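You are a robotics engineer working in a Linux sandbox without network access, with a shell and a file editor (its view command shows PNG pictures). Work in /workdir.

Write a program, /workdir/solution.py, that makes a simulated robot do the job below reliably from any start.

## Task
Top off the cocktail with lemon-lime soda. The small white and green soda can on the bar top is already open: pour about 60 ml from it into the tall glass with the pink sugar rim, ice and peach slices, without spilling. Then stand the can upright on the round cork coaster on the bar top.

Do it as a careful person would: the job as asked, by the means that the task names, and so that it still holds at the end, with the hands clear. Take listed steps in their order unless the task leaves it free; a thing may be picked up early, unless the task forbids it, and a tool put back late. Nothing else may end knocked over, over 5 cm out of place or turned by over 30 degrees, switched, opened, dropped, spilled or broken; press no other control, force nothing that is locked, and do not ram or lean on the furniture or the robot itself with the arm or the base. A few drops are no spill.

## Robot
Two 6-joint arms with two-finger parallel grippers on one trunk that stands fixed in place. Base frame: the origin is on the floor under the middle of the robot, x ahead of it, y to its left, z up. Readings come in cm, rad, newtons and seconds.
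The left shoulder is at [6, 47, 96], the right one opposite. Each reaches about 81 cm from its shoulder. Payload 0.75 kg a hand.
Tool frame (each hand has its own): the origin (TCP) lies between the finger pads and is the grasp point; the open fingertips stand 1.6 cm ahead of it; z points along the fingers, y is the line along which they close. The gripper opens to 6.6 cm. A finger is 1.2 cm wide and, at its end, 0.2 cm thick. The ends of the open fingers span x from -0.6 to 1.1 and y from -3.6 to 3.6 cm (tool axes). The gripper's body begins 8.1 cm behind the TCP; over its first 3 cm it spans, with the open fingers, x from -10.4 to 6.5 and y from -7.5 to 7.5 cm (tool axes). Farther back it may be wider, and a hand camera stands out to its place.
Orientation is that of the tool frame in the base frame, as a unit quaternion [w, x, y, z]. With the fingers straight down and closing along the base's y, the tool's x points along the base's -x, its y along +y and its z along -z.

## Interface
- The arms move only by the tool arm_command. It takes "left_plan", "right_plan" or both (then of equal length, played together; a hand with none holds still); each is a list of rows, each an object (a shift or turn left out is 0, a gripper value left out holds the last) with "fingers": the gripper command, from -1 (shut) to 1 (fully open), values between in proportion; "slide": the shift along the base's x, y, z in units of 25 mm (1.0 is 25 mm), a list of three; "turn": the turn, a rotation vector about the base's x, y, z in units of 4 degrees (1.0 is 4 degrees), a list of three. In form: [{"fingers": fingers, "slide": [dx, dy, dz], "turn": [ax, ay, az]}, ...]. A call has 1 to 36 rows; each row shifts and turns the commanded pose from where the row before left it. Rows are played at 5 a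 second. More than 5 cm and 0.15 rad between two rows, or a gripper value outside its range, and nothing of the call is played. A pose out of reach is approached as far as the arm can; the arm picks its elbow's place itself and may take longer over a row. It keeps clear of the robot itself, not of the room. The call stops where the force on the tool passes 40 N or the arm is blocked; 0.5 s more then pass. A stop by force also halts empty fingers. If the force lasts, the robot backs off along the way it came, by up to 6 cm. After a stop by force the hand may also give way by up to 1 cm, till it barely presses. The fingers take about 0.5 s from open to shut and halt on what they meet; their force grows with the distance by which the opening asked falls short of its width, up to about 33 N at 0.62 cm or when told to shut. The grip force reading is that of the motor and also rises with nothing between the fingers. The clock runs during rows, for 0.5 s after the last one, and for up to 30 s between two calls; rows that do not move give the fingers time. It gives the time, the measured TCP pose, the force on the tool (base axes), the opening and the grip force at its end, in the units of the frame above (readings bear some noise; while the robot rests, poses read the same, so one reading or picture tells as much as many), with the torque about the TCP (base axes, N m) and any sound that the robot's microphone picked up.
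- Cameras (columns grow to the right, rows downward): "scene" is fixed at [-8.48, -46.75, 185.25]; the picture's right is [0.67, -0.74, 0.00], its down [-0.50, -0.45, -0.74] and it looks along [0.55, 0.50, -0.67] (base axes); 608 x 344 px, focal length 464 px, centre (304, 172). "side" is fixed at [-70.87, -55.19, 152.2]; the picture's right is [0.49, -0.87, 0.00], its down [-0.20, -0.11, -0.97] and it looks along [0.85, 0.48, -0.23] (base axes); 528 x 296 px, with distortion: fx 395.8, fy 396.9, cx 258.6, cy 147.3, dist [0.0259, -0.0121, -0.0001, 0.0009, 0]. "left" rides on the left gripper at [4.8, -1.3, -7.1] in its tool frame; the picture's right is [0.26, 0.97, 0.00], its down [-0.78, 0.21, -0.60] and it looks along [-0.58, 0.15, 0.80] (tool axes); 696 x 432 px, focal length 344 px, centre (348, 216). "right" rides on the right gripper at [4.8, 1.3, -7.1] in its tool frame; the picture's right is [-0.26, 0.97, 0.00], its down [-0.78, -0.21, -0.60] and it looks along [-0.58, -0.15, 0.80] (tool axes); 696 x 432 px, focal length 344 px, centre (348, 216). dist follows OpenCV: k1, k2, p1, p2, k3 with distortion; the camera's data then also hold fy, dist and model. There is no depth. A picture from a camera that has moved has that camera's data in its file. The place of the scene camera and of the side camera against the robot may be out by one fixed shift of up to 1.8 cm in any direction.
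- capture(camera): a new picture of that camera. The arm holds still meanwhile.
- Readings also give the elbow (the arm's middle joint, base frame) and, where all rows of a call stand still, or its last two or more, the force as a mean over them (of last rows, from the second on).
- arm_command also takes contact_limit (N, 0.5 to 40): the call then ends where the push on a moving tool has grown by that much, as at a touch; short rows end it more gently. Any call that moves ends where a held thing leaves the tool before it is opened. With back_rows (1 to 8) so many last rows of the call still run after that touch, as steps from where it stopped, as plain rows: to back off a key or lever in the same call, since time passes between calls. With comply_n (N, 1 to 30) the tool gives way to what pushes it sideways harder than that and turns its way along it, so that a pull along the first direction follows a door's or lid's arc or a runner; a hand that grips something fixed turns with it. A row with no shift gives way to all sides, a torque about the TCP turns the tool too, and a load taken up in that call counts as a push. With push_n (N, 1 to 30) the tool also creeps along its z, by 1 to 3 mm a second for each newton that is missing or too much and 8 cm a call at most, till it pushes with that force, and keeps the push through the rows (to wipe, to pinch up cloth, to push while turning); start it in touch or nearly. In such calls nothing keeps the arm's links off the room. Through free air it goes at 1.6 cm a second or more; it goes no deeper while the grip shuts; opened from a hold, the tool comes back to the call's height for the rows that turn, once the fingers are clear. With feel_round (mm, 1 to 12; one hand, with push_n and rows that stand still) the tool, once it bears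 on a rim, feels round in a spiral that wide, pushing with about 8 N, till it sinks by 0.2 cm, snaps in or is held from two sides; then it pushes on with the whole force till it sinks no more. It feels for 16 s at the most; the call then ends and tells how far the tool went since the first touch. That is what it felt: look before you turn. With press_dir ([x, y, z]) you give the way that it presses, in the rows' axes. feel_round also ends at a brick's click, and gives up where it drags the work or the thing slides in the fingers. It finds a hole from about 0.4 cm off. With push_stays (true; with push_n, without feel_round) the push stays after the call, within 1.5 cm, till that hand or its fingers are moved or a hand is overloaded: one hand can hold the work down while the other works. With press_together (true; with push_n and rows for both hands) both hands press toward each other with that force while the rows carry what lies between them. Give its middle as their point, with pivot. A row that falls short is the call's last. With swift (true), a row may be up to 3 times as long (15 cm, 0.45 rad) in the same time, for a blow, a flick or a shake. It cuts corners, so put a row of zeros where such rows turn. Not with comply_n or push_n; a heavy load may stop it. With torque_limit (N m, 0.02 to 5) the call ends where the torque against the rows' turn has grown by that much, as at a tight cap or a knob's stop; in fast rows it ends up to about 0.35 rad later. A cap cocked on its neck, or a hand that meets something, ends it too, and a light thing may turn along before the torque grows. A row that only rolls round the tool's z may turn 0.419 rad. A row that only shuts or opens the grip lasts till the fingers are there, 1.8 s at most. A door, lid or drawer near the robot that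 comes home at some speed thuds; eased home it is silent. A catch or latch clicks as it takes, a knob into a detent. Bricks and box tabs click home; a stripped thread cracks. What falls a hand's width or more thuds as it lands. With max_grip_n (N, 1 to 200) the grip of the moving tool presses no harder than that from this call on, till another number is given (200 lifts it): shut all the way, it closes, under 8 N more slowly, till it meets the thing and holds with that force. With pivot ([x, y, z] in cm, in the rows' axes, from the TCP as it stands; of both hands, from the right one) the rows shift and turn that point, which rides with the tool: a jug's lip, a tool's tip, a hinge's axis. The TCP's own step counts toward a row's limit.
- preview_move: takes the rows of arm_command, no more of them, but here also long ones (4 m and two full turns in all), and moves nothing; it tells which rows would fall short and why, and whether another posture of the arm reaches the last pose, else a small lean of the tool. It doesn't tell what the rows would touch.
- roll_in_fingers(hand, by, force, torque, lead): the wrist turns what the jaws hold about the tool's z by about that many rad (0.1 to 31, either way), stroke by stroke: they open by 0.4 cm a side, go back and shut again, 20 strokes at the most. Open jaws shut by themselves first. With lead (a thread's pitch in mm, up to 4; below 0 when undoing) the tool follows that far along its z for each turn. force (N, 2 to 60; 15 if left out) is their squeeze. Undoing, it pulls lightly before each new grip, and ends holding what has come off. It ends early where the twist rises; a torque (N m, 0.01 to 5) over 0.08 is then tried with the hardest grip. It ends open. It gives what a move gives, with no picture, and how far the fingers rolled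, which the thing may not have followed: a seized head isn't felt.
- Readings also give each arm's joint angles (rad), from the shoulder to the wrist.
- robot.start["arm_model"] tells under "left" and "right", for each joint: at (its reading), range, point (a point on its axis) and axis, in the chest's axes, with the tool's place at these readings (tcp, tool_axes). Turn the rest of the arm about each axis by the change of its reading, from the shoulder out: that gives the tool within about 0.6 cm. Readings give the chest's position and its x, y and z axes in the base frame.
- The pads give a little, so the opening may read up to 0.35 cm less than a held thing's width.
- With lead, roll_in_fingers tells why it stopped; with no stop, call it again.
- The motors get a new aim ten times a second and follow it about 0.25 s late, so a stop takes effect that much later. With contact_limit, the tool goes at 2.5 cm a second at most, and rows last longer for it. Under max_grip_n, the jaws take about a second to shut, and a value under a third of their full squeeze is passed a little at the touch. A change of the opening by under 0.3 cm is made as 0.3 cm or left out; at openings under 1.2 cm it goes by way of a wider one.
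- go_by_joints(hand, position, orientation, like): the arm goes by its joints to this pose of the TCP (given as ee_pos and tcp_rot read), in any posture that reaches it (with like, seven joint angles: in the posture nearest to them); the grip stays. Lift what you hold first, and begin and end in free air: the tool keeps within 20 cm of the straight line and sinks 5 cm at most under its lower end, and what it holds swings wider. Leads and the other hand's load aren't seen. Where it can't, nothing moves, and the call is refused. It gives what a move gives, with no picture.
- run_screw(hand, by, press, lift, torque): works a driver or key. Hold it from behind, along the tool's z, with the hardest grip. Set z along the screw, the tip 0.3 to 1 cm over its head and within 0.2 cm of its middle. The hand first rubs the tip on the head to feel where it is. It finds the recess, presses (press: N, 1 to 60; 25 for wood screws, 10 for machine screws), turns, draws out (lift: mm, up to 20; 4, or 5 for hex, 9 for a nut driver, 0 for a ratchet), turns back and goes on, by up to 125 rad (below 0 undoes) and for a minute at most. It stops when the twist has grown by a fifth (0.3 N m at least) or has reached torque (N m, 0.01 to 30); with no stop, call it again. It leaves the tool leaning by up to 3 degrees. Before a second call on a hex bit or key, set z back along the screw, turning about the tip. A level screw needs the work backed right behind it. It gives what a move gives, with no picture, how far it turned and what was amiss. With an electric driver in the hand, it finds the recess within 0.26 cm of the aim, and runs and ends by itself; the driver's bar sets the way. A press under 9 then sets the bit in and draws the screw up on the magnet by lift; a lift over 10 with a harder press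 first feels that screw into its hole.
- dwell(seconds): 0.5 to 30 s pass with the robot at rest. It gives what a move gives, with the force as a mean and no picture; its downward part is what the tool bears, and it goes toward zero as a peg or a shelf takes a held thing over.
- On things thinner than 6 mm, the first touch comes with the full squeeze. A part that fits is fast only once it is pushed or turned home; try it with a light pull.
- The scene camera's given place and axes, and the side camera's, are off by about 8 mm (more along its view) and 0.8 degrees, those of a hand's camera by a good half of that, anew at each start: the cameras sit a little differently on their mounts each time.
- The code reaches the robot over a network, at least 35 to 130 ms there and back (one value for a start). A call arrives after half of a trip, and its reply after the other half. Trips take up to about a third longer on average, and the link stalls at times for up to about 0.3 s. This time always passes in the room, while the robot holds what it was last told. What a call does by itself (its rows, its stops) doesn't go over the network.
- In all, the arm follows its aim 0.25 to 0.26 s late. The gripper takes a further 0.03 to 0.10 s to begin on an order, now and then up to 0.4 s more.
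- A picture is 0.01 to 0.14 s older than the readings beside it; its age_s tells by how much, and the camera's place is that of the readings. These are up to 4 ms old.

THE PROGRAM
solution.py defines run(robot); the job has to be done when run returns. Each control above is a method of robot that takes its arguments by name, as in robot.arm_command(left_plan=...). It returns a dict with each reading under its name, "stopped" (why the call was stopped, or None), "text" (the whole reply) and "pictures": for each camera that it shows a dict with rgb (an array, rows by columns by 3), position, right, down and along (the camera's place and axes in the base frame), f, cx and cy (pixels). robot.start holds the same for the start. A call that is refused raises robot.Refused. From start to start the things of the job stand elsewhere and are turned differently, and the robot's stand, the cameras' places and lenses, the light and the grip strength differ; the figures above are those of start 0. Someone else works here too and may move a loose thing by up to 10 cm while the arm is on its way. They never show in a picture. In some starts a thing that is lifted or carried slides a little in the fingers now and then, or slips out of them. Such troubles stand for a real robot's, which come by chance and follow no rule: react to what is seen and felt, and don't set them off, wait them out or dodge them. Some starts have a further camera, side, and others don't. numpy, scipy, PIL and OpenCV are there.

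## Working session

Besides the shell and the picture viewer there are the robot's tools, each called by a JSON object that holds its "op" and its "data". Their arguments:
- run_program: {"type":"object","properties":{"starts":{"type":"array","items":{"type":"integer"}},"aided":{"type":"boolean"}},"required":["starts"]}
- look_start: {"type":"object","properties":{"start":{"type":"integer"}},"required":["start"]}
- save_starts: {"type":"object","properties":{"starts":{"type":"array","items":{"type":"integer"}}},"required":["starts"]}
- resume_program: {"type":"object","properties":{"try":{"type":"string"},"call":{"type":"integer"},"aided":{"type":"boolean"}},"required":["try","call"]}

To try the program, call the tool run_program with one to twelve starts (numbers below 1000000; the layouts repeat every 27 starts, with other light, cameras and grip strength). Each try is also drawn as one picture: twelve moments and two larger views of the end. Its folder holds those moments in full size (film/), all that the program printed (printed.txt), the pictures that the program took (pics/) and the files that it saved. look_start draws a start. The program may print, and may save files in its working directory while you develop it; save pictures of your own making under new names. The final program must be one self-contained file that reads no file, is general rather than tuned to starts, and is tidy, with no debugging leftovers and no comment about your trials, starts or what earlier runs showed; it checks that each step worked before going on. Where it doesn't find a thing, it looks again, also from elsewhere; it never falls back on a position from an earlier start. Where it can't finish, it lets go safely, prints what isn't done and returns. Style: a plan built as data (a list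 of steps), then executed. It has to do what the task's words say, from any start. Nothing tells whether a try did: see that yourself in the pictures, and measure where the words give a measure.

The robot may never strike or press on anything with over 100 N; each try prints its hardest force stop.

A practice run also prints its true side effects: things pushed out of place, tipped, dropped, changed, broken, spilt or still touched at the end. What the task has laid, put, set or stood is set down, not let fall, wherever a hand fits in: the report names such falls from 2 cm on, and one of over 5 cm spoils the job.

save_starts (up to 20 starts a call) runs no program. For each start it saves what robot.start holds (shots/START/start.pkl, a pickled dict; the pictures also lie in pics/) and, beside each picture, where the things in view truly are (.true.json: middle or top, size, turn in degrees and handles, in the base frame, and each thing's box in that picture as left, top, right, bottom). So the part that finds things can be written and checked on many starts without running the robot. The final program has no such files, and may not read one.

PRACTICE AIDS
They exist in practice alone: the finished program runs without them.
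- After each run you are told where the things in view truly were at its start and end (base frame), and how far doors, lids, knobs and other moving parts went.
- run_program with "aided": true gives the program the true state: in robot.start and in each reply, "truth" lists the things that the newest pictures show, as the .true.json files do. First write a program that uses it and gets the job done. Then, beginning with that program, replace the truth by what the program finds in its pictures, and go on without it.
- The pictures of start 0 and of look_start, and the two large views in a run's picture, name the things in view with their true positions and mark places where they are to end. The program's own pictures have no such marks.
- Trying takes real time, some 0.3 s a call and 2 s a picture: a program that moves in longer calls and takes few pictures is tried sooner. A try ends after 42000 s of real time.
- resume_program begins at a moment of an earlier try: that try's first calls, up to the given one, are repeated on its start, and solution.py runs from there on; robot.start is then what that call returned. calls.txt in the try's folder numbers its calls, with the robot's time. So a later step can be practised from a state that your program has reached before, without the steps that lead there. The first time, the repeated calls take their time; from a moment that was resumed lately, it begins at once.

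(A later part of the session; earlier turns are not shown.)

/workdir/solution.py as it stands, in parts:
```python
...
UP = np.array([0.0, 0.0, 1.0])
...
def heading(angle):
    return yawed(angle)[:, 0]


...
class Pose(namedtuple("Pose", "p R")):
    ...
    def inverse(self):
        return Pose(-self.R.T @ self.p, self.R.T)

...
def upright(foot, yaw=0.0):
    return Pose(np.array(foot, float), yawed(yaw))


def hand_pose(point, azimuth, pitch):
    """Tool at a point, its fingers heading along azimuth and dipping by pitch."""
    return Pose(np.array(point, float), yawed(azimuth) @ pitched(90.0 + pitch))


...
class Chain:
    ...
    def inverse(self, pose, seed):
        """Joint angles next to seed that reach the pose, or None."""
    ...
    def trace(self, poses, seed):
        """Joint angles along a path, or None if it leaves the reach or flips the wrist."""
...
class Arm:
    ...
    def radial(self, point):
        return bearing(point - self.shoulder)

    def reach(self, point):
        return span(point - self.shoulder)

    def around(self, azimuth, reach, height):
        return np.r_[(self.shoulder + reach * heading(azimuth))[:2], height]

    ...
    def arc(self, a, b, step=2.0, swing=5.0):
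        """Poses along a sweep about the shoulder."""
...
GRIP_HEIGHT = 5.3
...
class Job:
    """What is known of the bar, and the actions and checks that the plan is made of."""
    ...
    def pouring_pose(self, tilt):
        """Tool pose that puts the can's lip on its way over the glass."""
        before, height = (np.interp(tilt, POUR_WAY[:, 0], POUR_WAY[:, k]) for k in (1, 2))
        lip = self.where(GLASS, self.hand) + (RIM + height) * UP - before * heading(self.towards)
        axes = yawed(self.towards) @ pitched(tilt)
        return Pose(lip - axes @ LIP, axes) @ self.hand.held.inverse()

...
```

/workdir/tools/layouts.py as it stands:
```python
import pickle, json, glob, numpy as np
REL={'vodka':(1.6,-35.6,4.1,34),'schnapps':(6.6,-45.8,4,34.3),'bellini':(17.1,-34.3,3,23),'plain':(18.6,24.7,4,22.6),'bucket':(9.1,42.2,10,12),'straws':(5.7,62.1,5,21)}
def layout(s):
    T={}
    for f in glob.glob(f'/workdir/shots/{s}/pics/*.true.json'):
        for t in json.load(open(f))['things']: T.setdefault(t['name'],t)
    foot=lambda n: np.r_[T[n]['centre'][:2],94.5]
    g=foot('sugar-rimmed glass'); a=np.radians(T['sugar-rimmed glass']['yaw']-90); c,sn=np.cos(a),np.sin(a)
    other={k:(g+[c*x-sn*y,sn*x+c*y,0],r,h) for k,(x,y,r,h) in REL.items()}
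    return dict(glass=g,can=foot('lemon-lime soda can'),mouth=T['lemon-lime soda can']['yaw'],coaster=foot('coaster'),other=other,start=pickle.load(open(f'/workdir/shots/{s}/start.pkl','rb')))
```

```bash
cd /workdir && cat > tools/t_head.py <<'E'
import sys,types; sys.path.insert(0,'/workdir'); sys.path.insert(0,'/workdir/tools')
from solution import *
from layouts import layout
np.set_printoptions(precision=2,suppress=True,linewidth=200)
L=layout(7); j=Job(types.SimpleNamespace(start=L['start'])); A=j.hand
print(A.shoulder, 'coaster reach',A.reach(L['coaster']),j.eye.reach(L['coaster']))
for pitch in (30,24):
  for turn in (0,10,20):
    for z in (100.5,108):
        q=A.q; out=[]
        for r in np.arange(50,84,.5):
            q=A.chain.inverse(hand_pose(A.around(40,r,z),40-turn,pitch),q)
            if q is None: break
            out.append((r,q[3],q[5]))
        print(pitch,turn,z,np.array(out[-1]),np.array([o for o in out if o[1]>.3][-1]))
L=layout(8); j=Job(types.SimpleNamespace(start=L['start'])); j.hand,j.eye=j.eye,j.hand; A=j.hand
for aside in (84,92):
  A.held=hand_pose(GRIP_HEIGHT*UP+0.5*heading(0),0,30).inverse()@upright(np.zeros(3),A.inward*aside)
  for out in (0,2,4,6):
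    j.places['glass']=L['glass']+out*heading(A.radial(L['glass'])); row=[]
    for turn in (21,14,7,0,-10,-20,-30):
            j.towards=A.radial(L['glass'])+A.inward*(aside-turn)
            way=[j.pouring_pose(t) for t in range(0,91,5)]; q=A.chain.trace(A.arc(A.aim,way[0]),A.q)
            if not q: row.append('   ---    '); continue
            q=q[-1]; why='ok '; m=9
            for k,p in enumerate(way):
                q=A.chain.inverse(p,q)
                if q is None: why='lim'; break
                m=min(m,q[3])
                if q[3]<.3: why='elb'; break
                if q[5]<.15: why='wri'; break
            row.append('%s%2d %.2f'%(why,5*k,m))
    print('aside',aside,'out',out,' | '.join(row))
E
python tools/t_head.py
```

```text
[  6.   -47.    96.01] coaster reach 74.12536677818194 72.71705439578805
30 0 100.5 [76.    0.33  0.7 ] [76.    0.33  0.7 ]
30 0 108 [73.5   0.37  0.81] [73.5   0.37  0.81]
30 10 100.5 [75.5   0.39  0.7 ] [75.5   0.39  0.7 ]
30 10 108 [73.    0.42  0.81] [73.    0.42  0.81]
30 20 100.5 [74.5   0.39  0.8 ] [74.5   0.39  0.8 ]
30 20 108 [72.    0.42  0.9 ] [72.    0.42  0.9 ]
24 0 100.5 [77.5   0.23  0.61] [77.    0.45  0.5 ]
24 0 108 [75.    0.42  0.65] [75.    0.42  0.65]
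24 10 100.5 [77.    0.33  0.6 ] [77.    0.33  0.6 ]
24 10 108 [75.    0.26  0.76] [74.5   0.45  0.67]
24 20 100.5 [76.    0.29  0.73] [75.5   0.47  0.66]
24 20 108 [73.5   0.43  0.78] [73.5   0.43  0.78]
aside 84 out 0 ok 90 0.56 | ok 90 0.70 | ok 90 0.73 | ok 90 0.72 |    ---     |    ---     |    ---    
aside 84 out 2 lim30 0.44 | ok 90 0.38 | ok 90 0.46 | ok 90 0.44 |    ---     |    ---     |    ---    
aside 84 out 4 lim20 0.58 | elb20 0.24 | lim20 0.38 |    ---     |    ---     |    ---     |    ---    
aside 84 out 6 lim15 0.43 | lim10 0.46 |    ---     |    ---     |    ---     |    ---     |    ---    
aside 92 out 0 ok 90 0.73 | ok 90 0.78 | ok 90 0.79 | ok 90 0.62 |    ---     |    ---     |    ---    
aside 92 out 2 ok 90 0.45 | ok 90 0.54 | ok 90 0.57 |    ---     |    ---     |    ---     |    ---    
aside 92 out 4 lim20 0.49 | lim20 0.40 |    ---     |    ---     |    ---     |    ---     |    ---    
aside 92 out 6 lim10 0.34 |    ---     |    ---     |    ---     |    ---     |    ---     |    ---    
```

```bash
cd /workdir && ls . src tools exp && cat mk.sh && cat src/a_head.py src/b_vision.py
```

```text
.:
exp
mk.sh
pics
runs
shots
solution.py
src
start0
tools
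view

exp:
dump.py
e1.py
e10.py
e11.py
e2.py
e3.py
e4.py
e5.py
e6.py
e7.py
e8.py
e9.py
job0.py
lib.py
p.py

src:
a_head.py
b_vision.py
c_motion.py
d_job.py
dev_log.py
old_d_job.txt

tools:
crop.py
crops.py
fake.py
grid.py
layouts.py
logs.py
lv.py
lv2.py
mont.py
summ.py
t1.py
t_clear.py
t_fits.py
t_glass.py
t_hand.py
t_head.py
t_pourview.py
t_survey.py
t_tune.py
t_unwrap.py
t_unwrap2.py
vis.py
#!/bin/sh
cd /workdir && cat src/a_head.py src/b_vision.py src/c_motion.py src/d_job.py "$@" > solution.py && python -c "import solution"
"""Top off the cocktail with 60 ml of soda, then stand the can on the coaster.

One hand takes the can from the side, first turning it on the bar until its mouth
lies towards a finger, and pours by rolling. The other hand's camera watches: it
lines the can up with the glass and reads the level of the drink.
Lengths are in cm, volumes in ml, and angles in degrees except for joint angles.
"""
from collections import Counter, namedtuple

import cv2
import numpy as np
from scipy.ndimage import gaussian_filter1d, uniform_filter1d
from scipy.spatial.transform import Rotation

UP = np.array([0.0, 0.0, 1.0])


class Failed(Exception):
    """A step could not be done."""


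# ---------------------------------------------------------------- geometry

def unit(v):
    return v / np.linalg.norm(v, axis=-1, keepdims=True)


def spin(vector):
    """Rotation matrix of a rotation vector (rad)."""
    return cv2.Rodrigues(np.asarray(vector, float))[0]


def turn_of(matrix):
    """Rotation vector (rad) of a rotation matrix."""
    return Rotation.from_matrix(matrix).as_rotvec()


def yawed(angle):
    return spin(UP * np.radians(angle))


def pitched(angle):
    return spin([0.0, np.radians(angle), 0.0])


def heading(angle):
    return yawed(angle)[:, 0]


def bearing(vector):
    return float(np.degrees(np.arctan2(vector[1], vector[0])))


def wrap(angle):
    return (angle + 180.0) % 360.0 - 180.0


def span(vector):
    """Length of the level part of a vector."""
    return float(np.hypot(vector[0], vector[1]))


def lean(axis):
    """Angle between a direction and the vertical."""
    return float(np.degrees(np.arccos(np.clip(axis[2], -1.0, 1.0))))


class Pose(namedtuple("Pose", "p R")):
    """A frame: its origin p and its axes, the columns of R."""

    def __matmul__(self, other):
        return Pose(self.p + self.R @ other.p, self.R @ other.R)

    def inverse(self):
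        return Pose(-self.R.T @ self.p, self.R.T)

    def carry(self, points):
        return np.asarray(points, float) @ self.R.T + self.p

    def shifted(self, by):
        return Pose(self.p + by, self.R)


def upright(foot, yaw=0.0):
    return Pose(np.array(foot, float), yawed(yaw))


def hand_pose(point, azimuth, pitch):
    """Tool at a point, its fingers heading along azimuth and dipping by pitch."""
    return Pose(np.array(point, float), yawed(azimuth) @ pitched(90.0 + pitch))


def blend(a, b, share):
    return Pose(a.p + share * (b.p - a.p), spin(share * turn_of(b.R @ a.R.T)) @ a.R)


def gap(a, b):
    """Distance and angle between two poses."""
    return np.linalg.norm(b.p - a.p), np.degrees(np.linalg.norm(turn_of(b.R @ a.R.T)))


# ---------------------------------------------------------------- seeing

BAR = 94.5                              # height of the bar top
WORK_MIDDLE = np.array([50.0, -8.0, BAR])
WORK_SPREAD = (26.0, 48.0)              # half the size of the part of the bar that is searched
YAWS = np.arange(0.0, 360.0, 3.0)
SWARM = 120                             # poses that compete in a fit

# A colour is a soft range of redness, yellowness and lightness, relative to the bar top.
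ANY = (-9, -8, 8, 9)
COLOURS = {
    "teal": ((-9, -8, -0.25, -0.08), (-0.5, -0.3, 0.05, 0.2), (-9, -8, -0.3, 0.0)),
    "pink": ((0.05, 0.12, 0.3, 0.45), (-0.2, -0.08, 0.04, 0.1), (-1.3, -0.9, 0.3, 0.5)),
    "cork": ((0.02, 0.08, 0.2, 0.3), (0.08, 0.17, 0.35, 0.5), (-0.9, -0.55, 0.3, 0.5)),
    "peach": ((0.0, 0.08, 0.3, 0.42), (0.2, 0.4, 8, 9), (-1.2, -0.8, 8, 9)),
    "dusky": (ANY, ANY, (-1.3, -0.9, -0.35, -0.1)),
    "pale": ((-0.2, -0.1, 0.04, 0.1), (-0.3, -0.2, 0.08, 0.16), (-1.0, -0.5, 8, 9)),
}

# A round thing: its profile (radius, height) from the foot over the top, the weights of the
# circles at the profile's corners, and the weights of colours on its stretches and beside them.
Solid = namedtuple("Solid", "name profile circles outline paint beside")
CAN = Solid(
    "can", [(2.4, 0.0), (2.84, 0.83), (2.84, 2.4), (2.84, 3.2), (2.84, 8.62), (2.57, 9.9), (0.0, 9.9)],
    circles={1: 0.1, 2: 0.15, 4: 0.15, 5: 0.3}, outline={1: 0.1, 3: 0.25},
    paint={(0, "teal"): -0.15, (1, "teal"): 0.6, (2, "teal"): -0.2, (3, "pale"): 0.15, (5, "teal"): -0.4},
    beside={(1, "teal"): -0.4})
GLASS = Solid(
    "glass", [(2.83, 0.0), (3.0, 0.63), (2.7, 1.93), (1.86, 4.4), (2.1, 8.0), (3.1, 11.9), (3.85, 15.9),
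              (4.0, 20.35), (3.7, 22.55)],
    circles={0: 0.12, 2: 0.06, 7: 0.1, 8: 0.15}, outline={1: 0.08, 2: 0.04, 4: 0.04, 5: 0.04, 6: 0.04, 7: 0.15},
    paint={(7, "pink"): 0.6, (6, "pink"): -0.3, (1, "dusky"): 0.25, (2, "dusky"): -0.1, (4, "dusky"): 0.15,
           (4, "peach"): 0.3, (5, "peach"): 0.3},
    beside={(7, "pink"): -0.4, (1, "dusky"): -0.15, (4, "dusky"): -0.1})
COASTER = Solid(
    "coaster", [(5.0, 0.0), (5.0, 0.6), (3.0, 0.6), (0.0, 0.6)],
    circles={1: 0.4}, outline={}, paint={(1, "cork"): 0.7, (2, "cork"): 0.1}, beside={(0, "cork"): -0.7})

Marks = namedtuple("Marks", "points tangents weights")


def circle(radius, height, angles):
    return np.stack(np.broadcast_arrays(radius * np.cos(angles), radius * np.sin(angles), height), axis=-1)


def mirrored_lines(*lines):
    """Edge marks along polygonal lines and along their mirror images in y."""
    points, tangents = [], []
    for line in [np.multiply(line, (1, side, 1)) for line in lines for side in (-1, 1)]:
        for a, b in zip(line, line[1:]):
            count = int(np.linalg.norm(b - a) / 0.12) + 1
            points += list(a + np.outer((np.arange(count) + 0.5) / count, b - a))
            tangents += [unit(b - a)] * count
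    return {"edge": Marks(np.array(points), np.array(tangents), np.full(len(points), 1 / len(points)))}


LID = mirrored_lines(
    [(0.35, 0.4, 9.7), (-1.25, 0.6, 9.7), (-1.62, 0.35, 9.7), (-1.65, 0.0, 9.7)],
    [(0.55, 0.0, 9.65), (0.55, 0.45, 9.65), (1.45, 1.3, 9.65)],
    [(0.72, 0.0, 9.4), (0.9, 0.6, 9.4), (1.4, 0.88, 9.4), (1.9, 0.6, 9.4), (2.08, 0.0, 9.4)])
FINGERS = mirrored_lines(
    [(-0.7, 3.3, 0.0), (-0.45, 3.3, 1.6), (0.45, 3.3, 1.6)], [(0.45, 3.82, 1.6), (0.92, 4.1, 0.0)])


def marks_of(solid, away, above):
    """Where a solid shows edges and colours to an eye at (away, 0, above) in its frame."""
    profile, found = np.array(solid.profile), {}

    def limb(stretch, radius, height):
        """Angle from the front at which the surface turns out of sight."""
        widening, rise = profile[stretch + 1] - profile[stretch]
        return np.arccos(np.clip((radius + widening * (above - height) / max(rise, 1e-6)) / away, -1, 1))

    def along(stretch, count):
        shares = (np.arange(count)[:, None] + 0.5) / count
        return (profile[stretch] + shares * (profile[stretch + 1] - profile[stretch])).T

    def add(kind, points, weight, tangents=0.0):
        points = points.reshape(-1, 3)
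        found.setdefault(kind, []).append(
            (points, np.broadcast_to(tangents, points.shape), np.full(len(points), weight / len(points))))

    for corner, weight in solid.circles.items():
        radius, height = profile[corner]
        on_top = height == profile[-1, 1] and above > height
        angles = np.linspace(-0.97, 0.97, 40 if on_top else 20) * (np.pi if on_top else limb(max(corner - 1, 0), radius, height))
        add("edge", circle(radius, height, angles), weight, circle(1.0, 0.0, angles + np.pi / 2))
    for stretch, weight in solid.outline.items():
        radius, height = along(stretch, 8)
        widening, rise = unit(profile[stretch + 1] - profile[stretch])
        for side in (-1, 1):
            angles = side * limb(stretch, radius, height)
            add("edge", circle(radius, height, angles), weight / 2, circle(widening, rise, angles))
    for (stretch, colour), weight in solid.paint.items():
        radius, height = along(stretch, 3)
        add(colour, circle(radius, height, np.linspace(-0.88, 0.88, 11)[:, None] * limb(stretch, radius, height)), weight)
    for (stretch, colour), weight in solid.beside.items():
        radius, height = along(stretch, 3)
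        angles = np.array([-1.0, 1.0])[:, None] * limb(stretch, radius, height)
        if solid is COASTER:
            angles = np.linspace(-np.pi, np.pi, 12, endpoint=False)[:, None]
        add(colour, circle(radius + np.array([0.2, 0.9])[:, None, None], height, angles), weight)
    return {kind: Marks(*map(np.concatenate, zip(*parts))) for kind, parts in found.items()}


class View:
    """One picture, its camera, and the fitting of solids to it."""

    def __init__(self, picture, shift=0.0):
        self.camera = Pose(np.array(picture["position"]) + shift,
                           np.array([picture["right"], picture["down"], picture["along"]]).T)
        self.focal, self.centre = picture["f"], np.array([picture["cx"], picture["cy"]]) - 0.5
        self.rgb = picture["rgb"].astype(np.float32)
        self.log = np.log(self.rgb / self.bar_colour() + 0.12) - np.float32(np.log(1.12))
        self.maps = {}

    def pixels(self, points):
        local = (points - self.camera.p) @ self.camera.R
        return self.focal * local[..., :2] / np.maximum(local[..., 2:], 0.1) + self.centre

    def sample(self, image, points):
        """Values of an image where points (rows by columns by 3) appear; zero outside it."""
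        return cv2.remap(image, self.pixels(points).astype(np.float32), None, cv2.INTER_LINEAR)

    def bar_colour(self):
        colours = self.sample(self.rgb, grid(WORK_MIDDLE, (20, 35, 0), 0.7)[None])[0]
        colours = colours[(colours[:, 1] > 70) & (colours.max(axis=1) < 250)]
        if len(colours) < 100:
            colours = self.rgb[self.rgb.max(axis=2) < 250]
        return np.median(colours[colours[:, 1] >= 0.7 * np.percentile(colours[:, 1], 80)], axis=0)

    def map(self, kind, blur):
        """How much each pixel has of a colour, or its edge as a vector of twice the angle."""
        if (kind, blur) not in self.maps:
            if kind == "edge":
                smooth = cv2.GaussianBlur(self.log, (0, 0), blur)
                down, right = np.gradient(smooth * np.float32(blur ** 0.7), axis=(0, 1))
                doubled = np.dstack([(right ** 2 - down ** 2).sum(axis=2), (2 * right * down).sum(axis=2)])
                strength = np.sqrt(np.linalg.norm(doubled, axis=2, keepdims=True)) + 1e-6
                image = doubled / (strength * (strength + 0.05))
            else:
                red, green, blue = cv2.split(cv2.GaussianBlur(self.log, (0, 0), 0.8))
                shares = [np.interp(channel, limits, (0, 1, 1, 0))
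                          for channel, limits in zip((red - green, green - blue, green), COLOURS[kind])]
                image = cv2.GaussianBlur(np.prod(shares, axis=0), (0, 0), blur)
            self.maps[kind, blur] = image.astype(np.float32)
        return self.maps[kind, blur]

    def match(self, marks, origins, frames, coarseness):
        """How well the picture shows marks at each origin, with the rows of its frame as axes."""
        pixels = coarseness * self.focal / np.median(np.linalg.norm(origins - self.camera.p, axis=1))
        blur = 0.8 * 1.5 ** max(0, round(np.log(pixels / 0.8) / np.log(1.5)))
        total = np.zeros(len(origins))
        for kind, (points, tangents, weights) in marks.items():
            points = origins[:, None] + points @ frames
            values = self.sample(self.map(kind, blur), points)
            if kind == "edge":
                run = unit(self.pixels(points + 0.05 * tangents @ frames) - self.pixels(points) + 1e-9)
                values = (values[..., 0] * (run[..., 1] ** 2 - run[..., 0] ** 2)
                          - values[..., 1] * 2 * run[..., 0] * run[..., 1])
            total += values @ weights
        return total

    def find(self, solid, guess, spread, sway=0.0):
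        """Best pose of a solid within spread cm and about sway degrees of a guess, and its score."""
        def rate(places, coarseness):
            feet, tips = places[:, :3], places[:, 3:]
            axes = unit(guess.R[:, 2] + np.radians(sway) * tips @ guess.R[:, :2].T)
            above = ((self.camera.p - feet) * axes).sum(axis=1, keepdims=True)
            front = self.camera.p - feet - above * axes
            marks = marks_of(solid, np.median(np.linalg.norm(front, axis=1)), np.median(above))
            frames = np.stack([unit(front), np.cross(axes, unit(front)), axes], axis=1)
            stray = np.maximum(np.abs(feet - guess.p) - spread, 0.0).sum(axis=1)
            return self.match(marks, feet, frames, coarseness) - stray - 0.01 * (tips ** 2).sum(axis=1)

        step = max(0.3, (np.prod(np.maximum(spread, 0.5)) / 1200) ** (1 / 3))
        places = np.pad(grid(guess.p, spread, step), ((0, 0), (0, 2)))
        best, score = evolve(rate, places[np.argsort(-rate(places, step / 3))],
                             np.r_[np.minimum(spread, step / 4), 0.5, 0.5])
        return Pose(best[:3], guess.R @ spin(np.radians(sway) * np.array([-best[4], best[3], 0.0]))), score

    def mouth(self, can):
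        """How well the can's lid fits with its mouth turned to each of the YAWS."""
        frames = np.array([(can.R @ yawed(yaw - bearing(can.R[:, 0]))).T for yaw in YAWS])
        return np.max([self.match(LID, np.tile(origin, (len(YAWS), 1)), frames, 0.03)
                       for origin in grid(can.p, (0.21, 0.21, 0.0), 0.07)], axis=0)

    def mount_error(self, tool):
        """How far the open fingers appear from their place in the tool frame, and the score."""
        def rate(shifts, coarseness):
            return (self.match(FINGERS, tool.carry(shifts), tool.R.T, coarseness / 3)
                    - 0.02 * (shifts ** 2).sum(axis=1))

        shifts = grid(np.zeros(3), (1.3, 1.3, 1.3), 0.2)
        return evolve(rate, shifts[np.argsort(-rate(shifts, 0.2))], np.full(3, 0.05))


class Gauge:
    """Reads the drink's level, which shows as a thin line round the glass, darker and less red."""

    HEIGHTS = np.arange(4.0, 18.0, 0.05)

    def __init__(self, view, glass):
        front = glass @ upright(np.zeros(3), bearing(glass.inverse().carry(view.camera.p)))
        radii = np.interp(self.HEIGHTS, *np.array(GLASS.profile).T[::-1])
        self.wall = front.carry(circle(radii[:, None], self.HEIGHTS[:, None], np.linspace(-1.25, 1.25, 48)))
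        self.before = view.sample(view.log, self.wall)

    def level(self, view, lowest):
        """Height of a line, from lowest on, that is new since the first view; None if there is none."""
        now, marks = view.sample(view.log, self.wall), []
        for wall in (now, now - self.before):
            for shade, contrast in ((wall[..., 0], 0.03), (wall[..., 0] - wall[..., 1], 0.01)):
                dip = gaussian_filter1d(shade, 7.0, axis=0) - gaussian_filter1d(shade, 2.0, axis=0)
                marks.append(np.tanh(uniform_filter1d(dip, 3, axis=1) / contrast).mean(axis=1))
        line = np.mean(marks, axis=0) * (self.HEIGHTS >= lowest)
        return self.HEIGHTS[line.argmax()] if line.max() > 0.48 else None


def evolve(rate, ranked, jitter):
    """Best place and its merit, by differential evolution on ever finer pictures."""
    random = np.random.default_rng(0)
    swarm = np.resize(ranked[:SWARM], (SWARM, len(jitter))) + random.normal(size=(SWARM, len(jitter))) * jitter
    for coarseness in (0.2, 0.1, 0.04):
        merit = rate(swarm, coarseness)
        for _ in range(14):
            leaders = swarm[random.choice(np.argsort(merit)[-SWARM // 6:], SWARM)]
            stride = random.uniform(0.2, 0.8, (SWARM, 1))
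            trials = swarm + stride * (leaders - swarm + random.permutation(swarm) - random.permutation(swarm))
            rating = rate(trials, coarseness)
            better = rating > merit
            swarm[better], merit[better] = trials[better], rating[better]
    return swarm[merit.argmax()], merit.max()


def grid(middle, spread, step):
    ticks = [np.arange(-(half // step), half // step + 1) * step for half in spread]
    return middle + np.stack(np.meshgrid(*ticks), axis=-1).reshape(-1, 3)
```

```bash
cd /workdir && cat src/c_motion.py
```

```text
# ---------------------------------------------------------------- arms

# Balls (x, y, z, radius in the tool frame) that cover fingers, rail, mount, camera and wrist.
HAND_BALLS = np.array(
    [(0, side * y, z, r) for side in (-1, 1)
     for y, z, r in ((3.4, 0.8, 0.8), (3.8, -1.5, 1.1), (4.4, -4.0, 1.6), (5.0, -6.5, 2.0),
                     (5.4, -9.6, 2.6), (2.0, -9.6, 2.8))]
    + [(-4.5, 0, -11.0, 2.6), (-8.0, 0, -10.5, 3.0), (4.6, 0, -8.6, 2.2), (0, 0, -14.0, 4.0)])
LENS = np.array([4.8, 0.0, -7.1])       # the hand camera, roughly, in the tool frame
SHOULDER = 1            # index of the joint that lifts the whole arm
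SHOULDER_LAG = 0.00062  # rad by which friction holds it back on the way up, per cm of reach
LOAD_SAG = 0.00010      # rad by which the can draws it down, per cm of reach
LEAST_GRIP = 4.8        # opening below which the fingers are not round the can


class Chain:
    """Forward and inverse kinematics of one arm."""

    def __init__(self, model, chest):
        self.at = np.array(model["at"])
        self.limits = np.array(model["range"])
        self.moving = [i for i, axis in enumerate(model["axis"]) if any(axis)]
        self.points = chest.carry(model["point"])
        self.axes = np.array(model["axis"]) @ chest.R.T
        self.tool = chest @ Pose(np.array(model["tcp"]), np.array(model["tool_axes"]).T)

    def forward(self, q):
        """Tool pose, and a point and the axis of each joint."""
        frame, points, axes = upright(np.zeros(3)), [], []
        for i in self.moving:
            points.append(frame.carry(self.points[i]))
            axes.append(frame.R @ self.axes[i])
            turn = spin(axes[-1] * (q[i] - self.at[i]))
            frame = Pose(points[-1] - turn @ points[-1], turn) @ frame
        return frame @ self.tool, np.array(points), np.array(axes)

    def inverse(self, pose, seed):
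        """Joint angles next to seed that reach the pose, or None."""
        q = np.array(seed, float)
        for _ in range(40):
            tool, points, axes = self.forward(q)
            error = np.r_[(pose.p - tool.p) / 30.0, turn_of(pose.R @ tool.R.T)]
            if np.linalg.norm(error) < 5e-4:
                return q
            jacobian = np.vstack([np.cross(axes, tool.p - points).T / 30.0, axes.T])
            step = jacobian.T @ np.linalg.solve(jacobian @ jacobian.T + 1e-3 * np.eye(6), error)
            q[self.moving] += step * min(1.0, 0.4 / np.abs(step).max())
            q = np.clip(q, self.limits[:, 0], self.limits[:, 1])
        return None

    def trace(self, poses, seed):
        """Joint angles along a path, or None if it leaves the reach or flips the wrist."""
        track = []
        for pose in poses:
            seed = self.inverse(pose, seed)
            if seed is None or seed[3] < 0.3 or seed[5] < 0.15:
                return None
            track.append(seed)
        return track


class Arm:
    """One arm: its readings, its paths and its commands."""

    def __init__(self, robot, name):
        start = robot.start
        chest = Pose(np.array(start["chest position"]), np.array(start["chest axes"]).T)
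        self.robot, self.name = robot, name
        self.chain = Chain(start["arm_model"][name], chest)
        self.shoulder = self.chain.points[SHOULDER]
        self.inward = -np.sign(self.shoulder[1])  # sense of a turn towards the other arm
        self.held = None                          # pose of the can in the tool frame
        self.offset = np.zeros(3)                 # where this arm finds a thing, less its mapped place
        self.mount = np.zeros(3)                  # its camera's true place less the given one, tool axes
        self.read(start)
        self.resync()
        self.home = self.pose

    def read(self, reply):
        w, x, y, z = reply[self.name + "_tcp_rot"]
        self.pose = Pose(np.array(reply[self.name + "_ee_pos"]),
                         Rotation.from_quat([x, y, z, w]).as_matrix())
        self.q = np.array(reply[self.name + "_joint angles"])
        self.opening = reply[self.name + "_grip_width"]
        self.clock = reply["clock"]

    def resync(self):
        """Take the measured pose as the commanded one, as the robot does after a stop."""
        self.aim = self.commanded = self.pose
        self.lead = 0.0

    def radial(self, point):
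        return bearing(point - self.shoulder)

    def reach(self, point):
        return span(point - self.shoulder)

    def around(self, azimuth, reach, height):
        return np.r_[(self.shoulder + reach * heading(azimuth))[:2], height]

    def line(self, a, b, step=1.5, swing=4.0):
        """Poses along a straight line, easing in and out."""
        distance, angle = gap(a, b)
        count = int(np.ceil(1.3 * max(distance / step, angle / swing, 0.1)))
        shares = np.arange(1, count + 1) / count
        return [blend(a, b, s) for s in shares - 0.3 * np.sin(2 * np.pi * shares) / (2 * np.pi)]

    def arc(self, a, b, step=2.0, swing=5.0):
        """Poses along a sweep about the shoulder."""
        pivot = upright(np.r_[self.shoulder[:2], 0.0])
        first, last = self.radial(a.p), self.radial(b.p)
        flat_a, flat_b = ((pivot @ upright(np.zeros(3), azimuth)).inverse() @ pose
                          for azimuth, pose in ((first, a), (last, b)))
        distance, angle = gap(flat_a, flat_b)
        distance += np.radians(abs(last - first)) * max(flat_a.p[0], flat_b.p[0])
        count = int(np.ceil(max(distance / step, (angle + abs(last - first)) / swing, 1.0)))
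        shares = np.arange(1, count + 1) / count
        return [pivot @ upright(np.zeros(3), first + s * (last - first)) @ blend(flat_a, flat_b, s)
                for s in shares - 0.3 * np.sin(2 * np.pi * shares) / (2 * np.pi)]

    def balls(self, q):
        """Balls that cover the arm and what it holds."""
        tool, joints, _ = self.chain.forward(q)
        balls = [np.c_[tool.carry(HAND_BALLS[:, :3]), HAND_BALLS[:, 3]],
                 ball_row(joints[2], joints[4], 4.5), ball_row(joints[4], joints[5], 4.5)]
        if self.held is not None:
            balls.append(ball_row(*(tool @ self.held).carry([2.5 * UP, 7.5 * UP]), 3.4))
        return np.vstack(balls)

    def clearance(self, track, obstacles):
        """Least distance between the arm, along a joint track, and some balls."""
        own = np.vstack([self.balls(q) for q in track])[:, None]
        return (np.linalg.norm(own[..., :3] - obstacles[:, :3], axis=2) - own[..., 3] - obstacles[:, 3]).min()

    def route(self, goal, obstacles, margin=6.0):
        """A path to the goal that clears the obstacles: direct, else drawn in and raised."""
        start, best = self.aim, None
        ends = (start, goal)
        nearer = min(self.reach(end.p) for end in ends)
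        higher = max(end.p[2] for end in ends)
        ways = [[]]
        for reach, height in ((nearer, higher), (max(nearer - 6, 22), higher + 4),
                              (max(nearer - 14, 22), higher + 4), (max(nearer - 22, 22), higher + 8)):
            raised = [Pose(np.r_[end.p[:2], height], end.R) for end in ends]
            drawn_in = [Pose(self.around(self.radial(end.p), reach, height), end.R) for end in ends]
            ways += [raised, drawn_in, raised[:1] + drawn_in + raised[1:]]
        for way in ways:
            stops = [start] + way + [goal]
            path = [pose for a, b in zip(stops, stops[1:]) if max(gap(a, b)) > 0.1 for pose in self.arc(a, b)]
            track = self.chain.trace(path or [goal], self.q)
            if track is None:
                continue
            room = self.clearance(track, obstacles)
            if best is None or room > best[0]:
                best = (room, path or [goal])
            if room >= min(margin, self.clearance([self.q, track[-1]], obstacles) - 0.2):
                break
        if best is not None and best[0] > min(1.0, self.clearance([self.q], obstacles) - 0.2):
            return best[1]
        return None

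    def command(self, rows):
        """Play rows, and fail if they are stopped or the can is lost."""
        for first in range(0, len(rows), 36):
            reply = self.robot.arm_command(**{self.name + "_plan": rows[first:first + 36]})
            self.read(reply)
            if reply["stopped"]:
                self.resync()
            if self.held is not None and (self.opening < LEAST_GRIP or "left the tool" in str(reply["stopped"])):
                self.held = None
                raise Failed("the can slipped out of the fingers")
            if reply["stopped"]:
                raise Failed("the %s arm was stopped: %s" % (self.name, reply["stopped"]))

    def follow(self, path, trim=0.0):
        """Go along a path, leading the shoulder by what friction will hold it back."""
        rows, q, lifted = [], self.q, self.q[SHOULDER]
        for pose in path:
            q = self.chain.inverse(pose, q)
            if q is None:
                raise Failed("the %s arm cannot reach where it has to go" % self.name)
            wanted = self.lead
            if abs(q[SHOULDER] - lifted) > 0.004:
                rising, lifted = q[SHOULDER] < lifted, q[SHOULDER]
                wanted = self.reach(pose.p) * (SHOULDER_LAG * rising + LOAD_SAG * (self.held is not None))
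            repeats = 1 if pose is not path[-1] else int(abs(wanted - self.lead) / 0.02) + 1
            for _ in range(repeats):
                self.lead += np.clip(wanted - self.lead, -0.02, 0.02)
                order = q + trim
                order[SHOULDER] -= self.lead
                target = self.chain.forward(order)[0]
                rows += rows_between(self.commanded, target)
                self.commanded = target
        self.aim = path[-1]
        self.command(rows)

    def settle(self, within=0.3, tries=4):
        """Take out what the soft joints still lack of the pose aimed at."""
        trim = np.zeros(7)
        for _ in range(tries):
            distance, angle = gap(self.pose, self.aim)
            wanted = self.chain.inverse(self.aim, self.q)
            if (distance < within and angle < 1.5) or wanted is None:
                return
            lack = wanted - self.q
            if lack[SHOULDER] * (self.lead - 0.5 * SHOULDER_LAG * self.reach(self.aim.p)) > 0:
                lack[SHOULDER] = trim[SHOULDER] = 0.0
            trim = np.clip(trim + 0.8 * lack, -0.03, 0.03)
            self.follow([self.aim], trim)

    def move(self, goal, step=1.5):
        self.follow(self.line(self.aim, goal, step))

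    def grip(self, fingers):
        self.command([{"fingers": fingers}] * 5)

    def touch_down(self, deepest):
        """Sink in small steps until the hand stays behind, because what it holds stands."""
        lag = self.pose.p[2] - self.aim.p[2]
        for _ in range(int(deepest / 0.4)):
            self.follow([self.aim.shifted(-0.4 * UP)])
            behind = self.pose.p[2] - self.aim.p[2]
            lag = min(lag, behind)
            if behind > max(lag, 0.0) + 0.7:
                return
        raise Failed("the can did not come to stand")


def ball_row(a, b, radius):
    """Balls (x, y, z, radius) from one point to another."""
    centres = np.linspace(a, b, int(np.linalg.norm(b - a) / (0.7 * radius)) + 2)
    return np.c_[centres, np.full(len(centres), radius)]


def rows_between(a, b):
    """Rows of arm_command that take the commanded pose from a to b."""
    distance, angle = gap(a, b)
    count = int(max(distance / 4.5, angle / 8.0)) + 1
    return [{"slide": ((b.p - a.p) / 2.5 / count).tolist(),
             "turn": (np.degrees(turn_of(b.R @ a.R.T)) / 4.0 / count).tolist()}] * count
```

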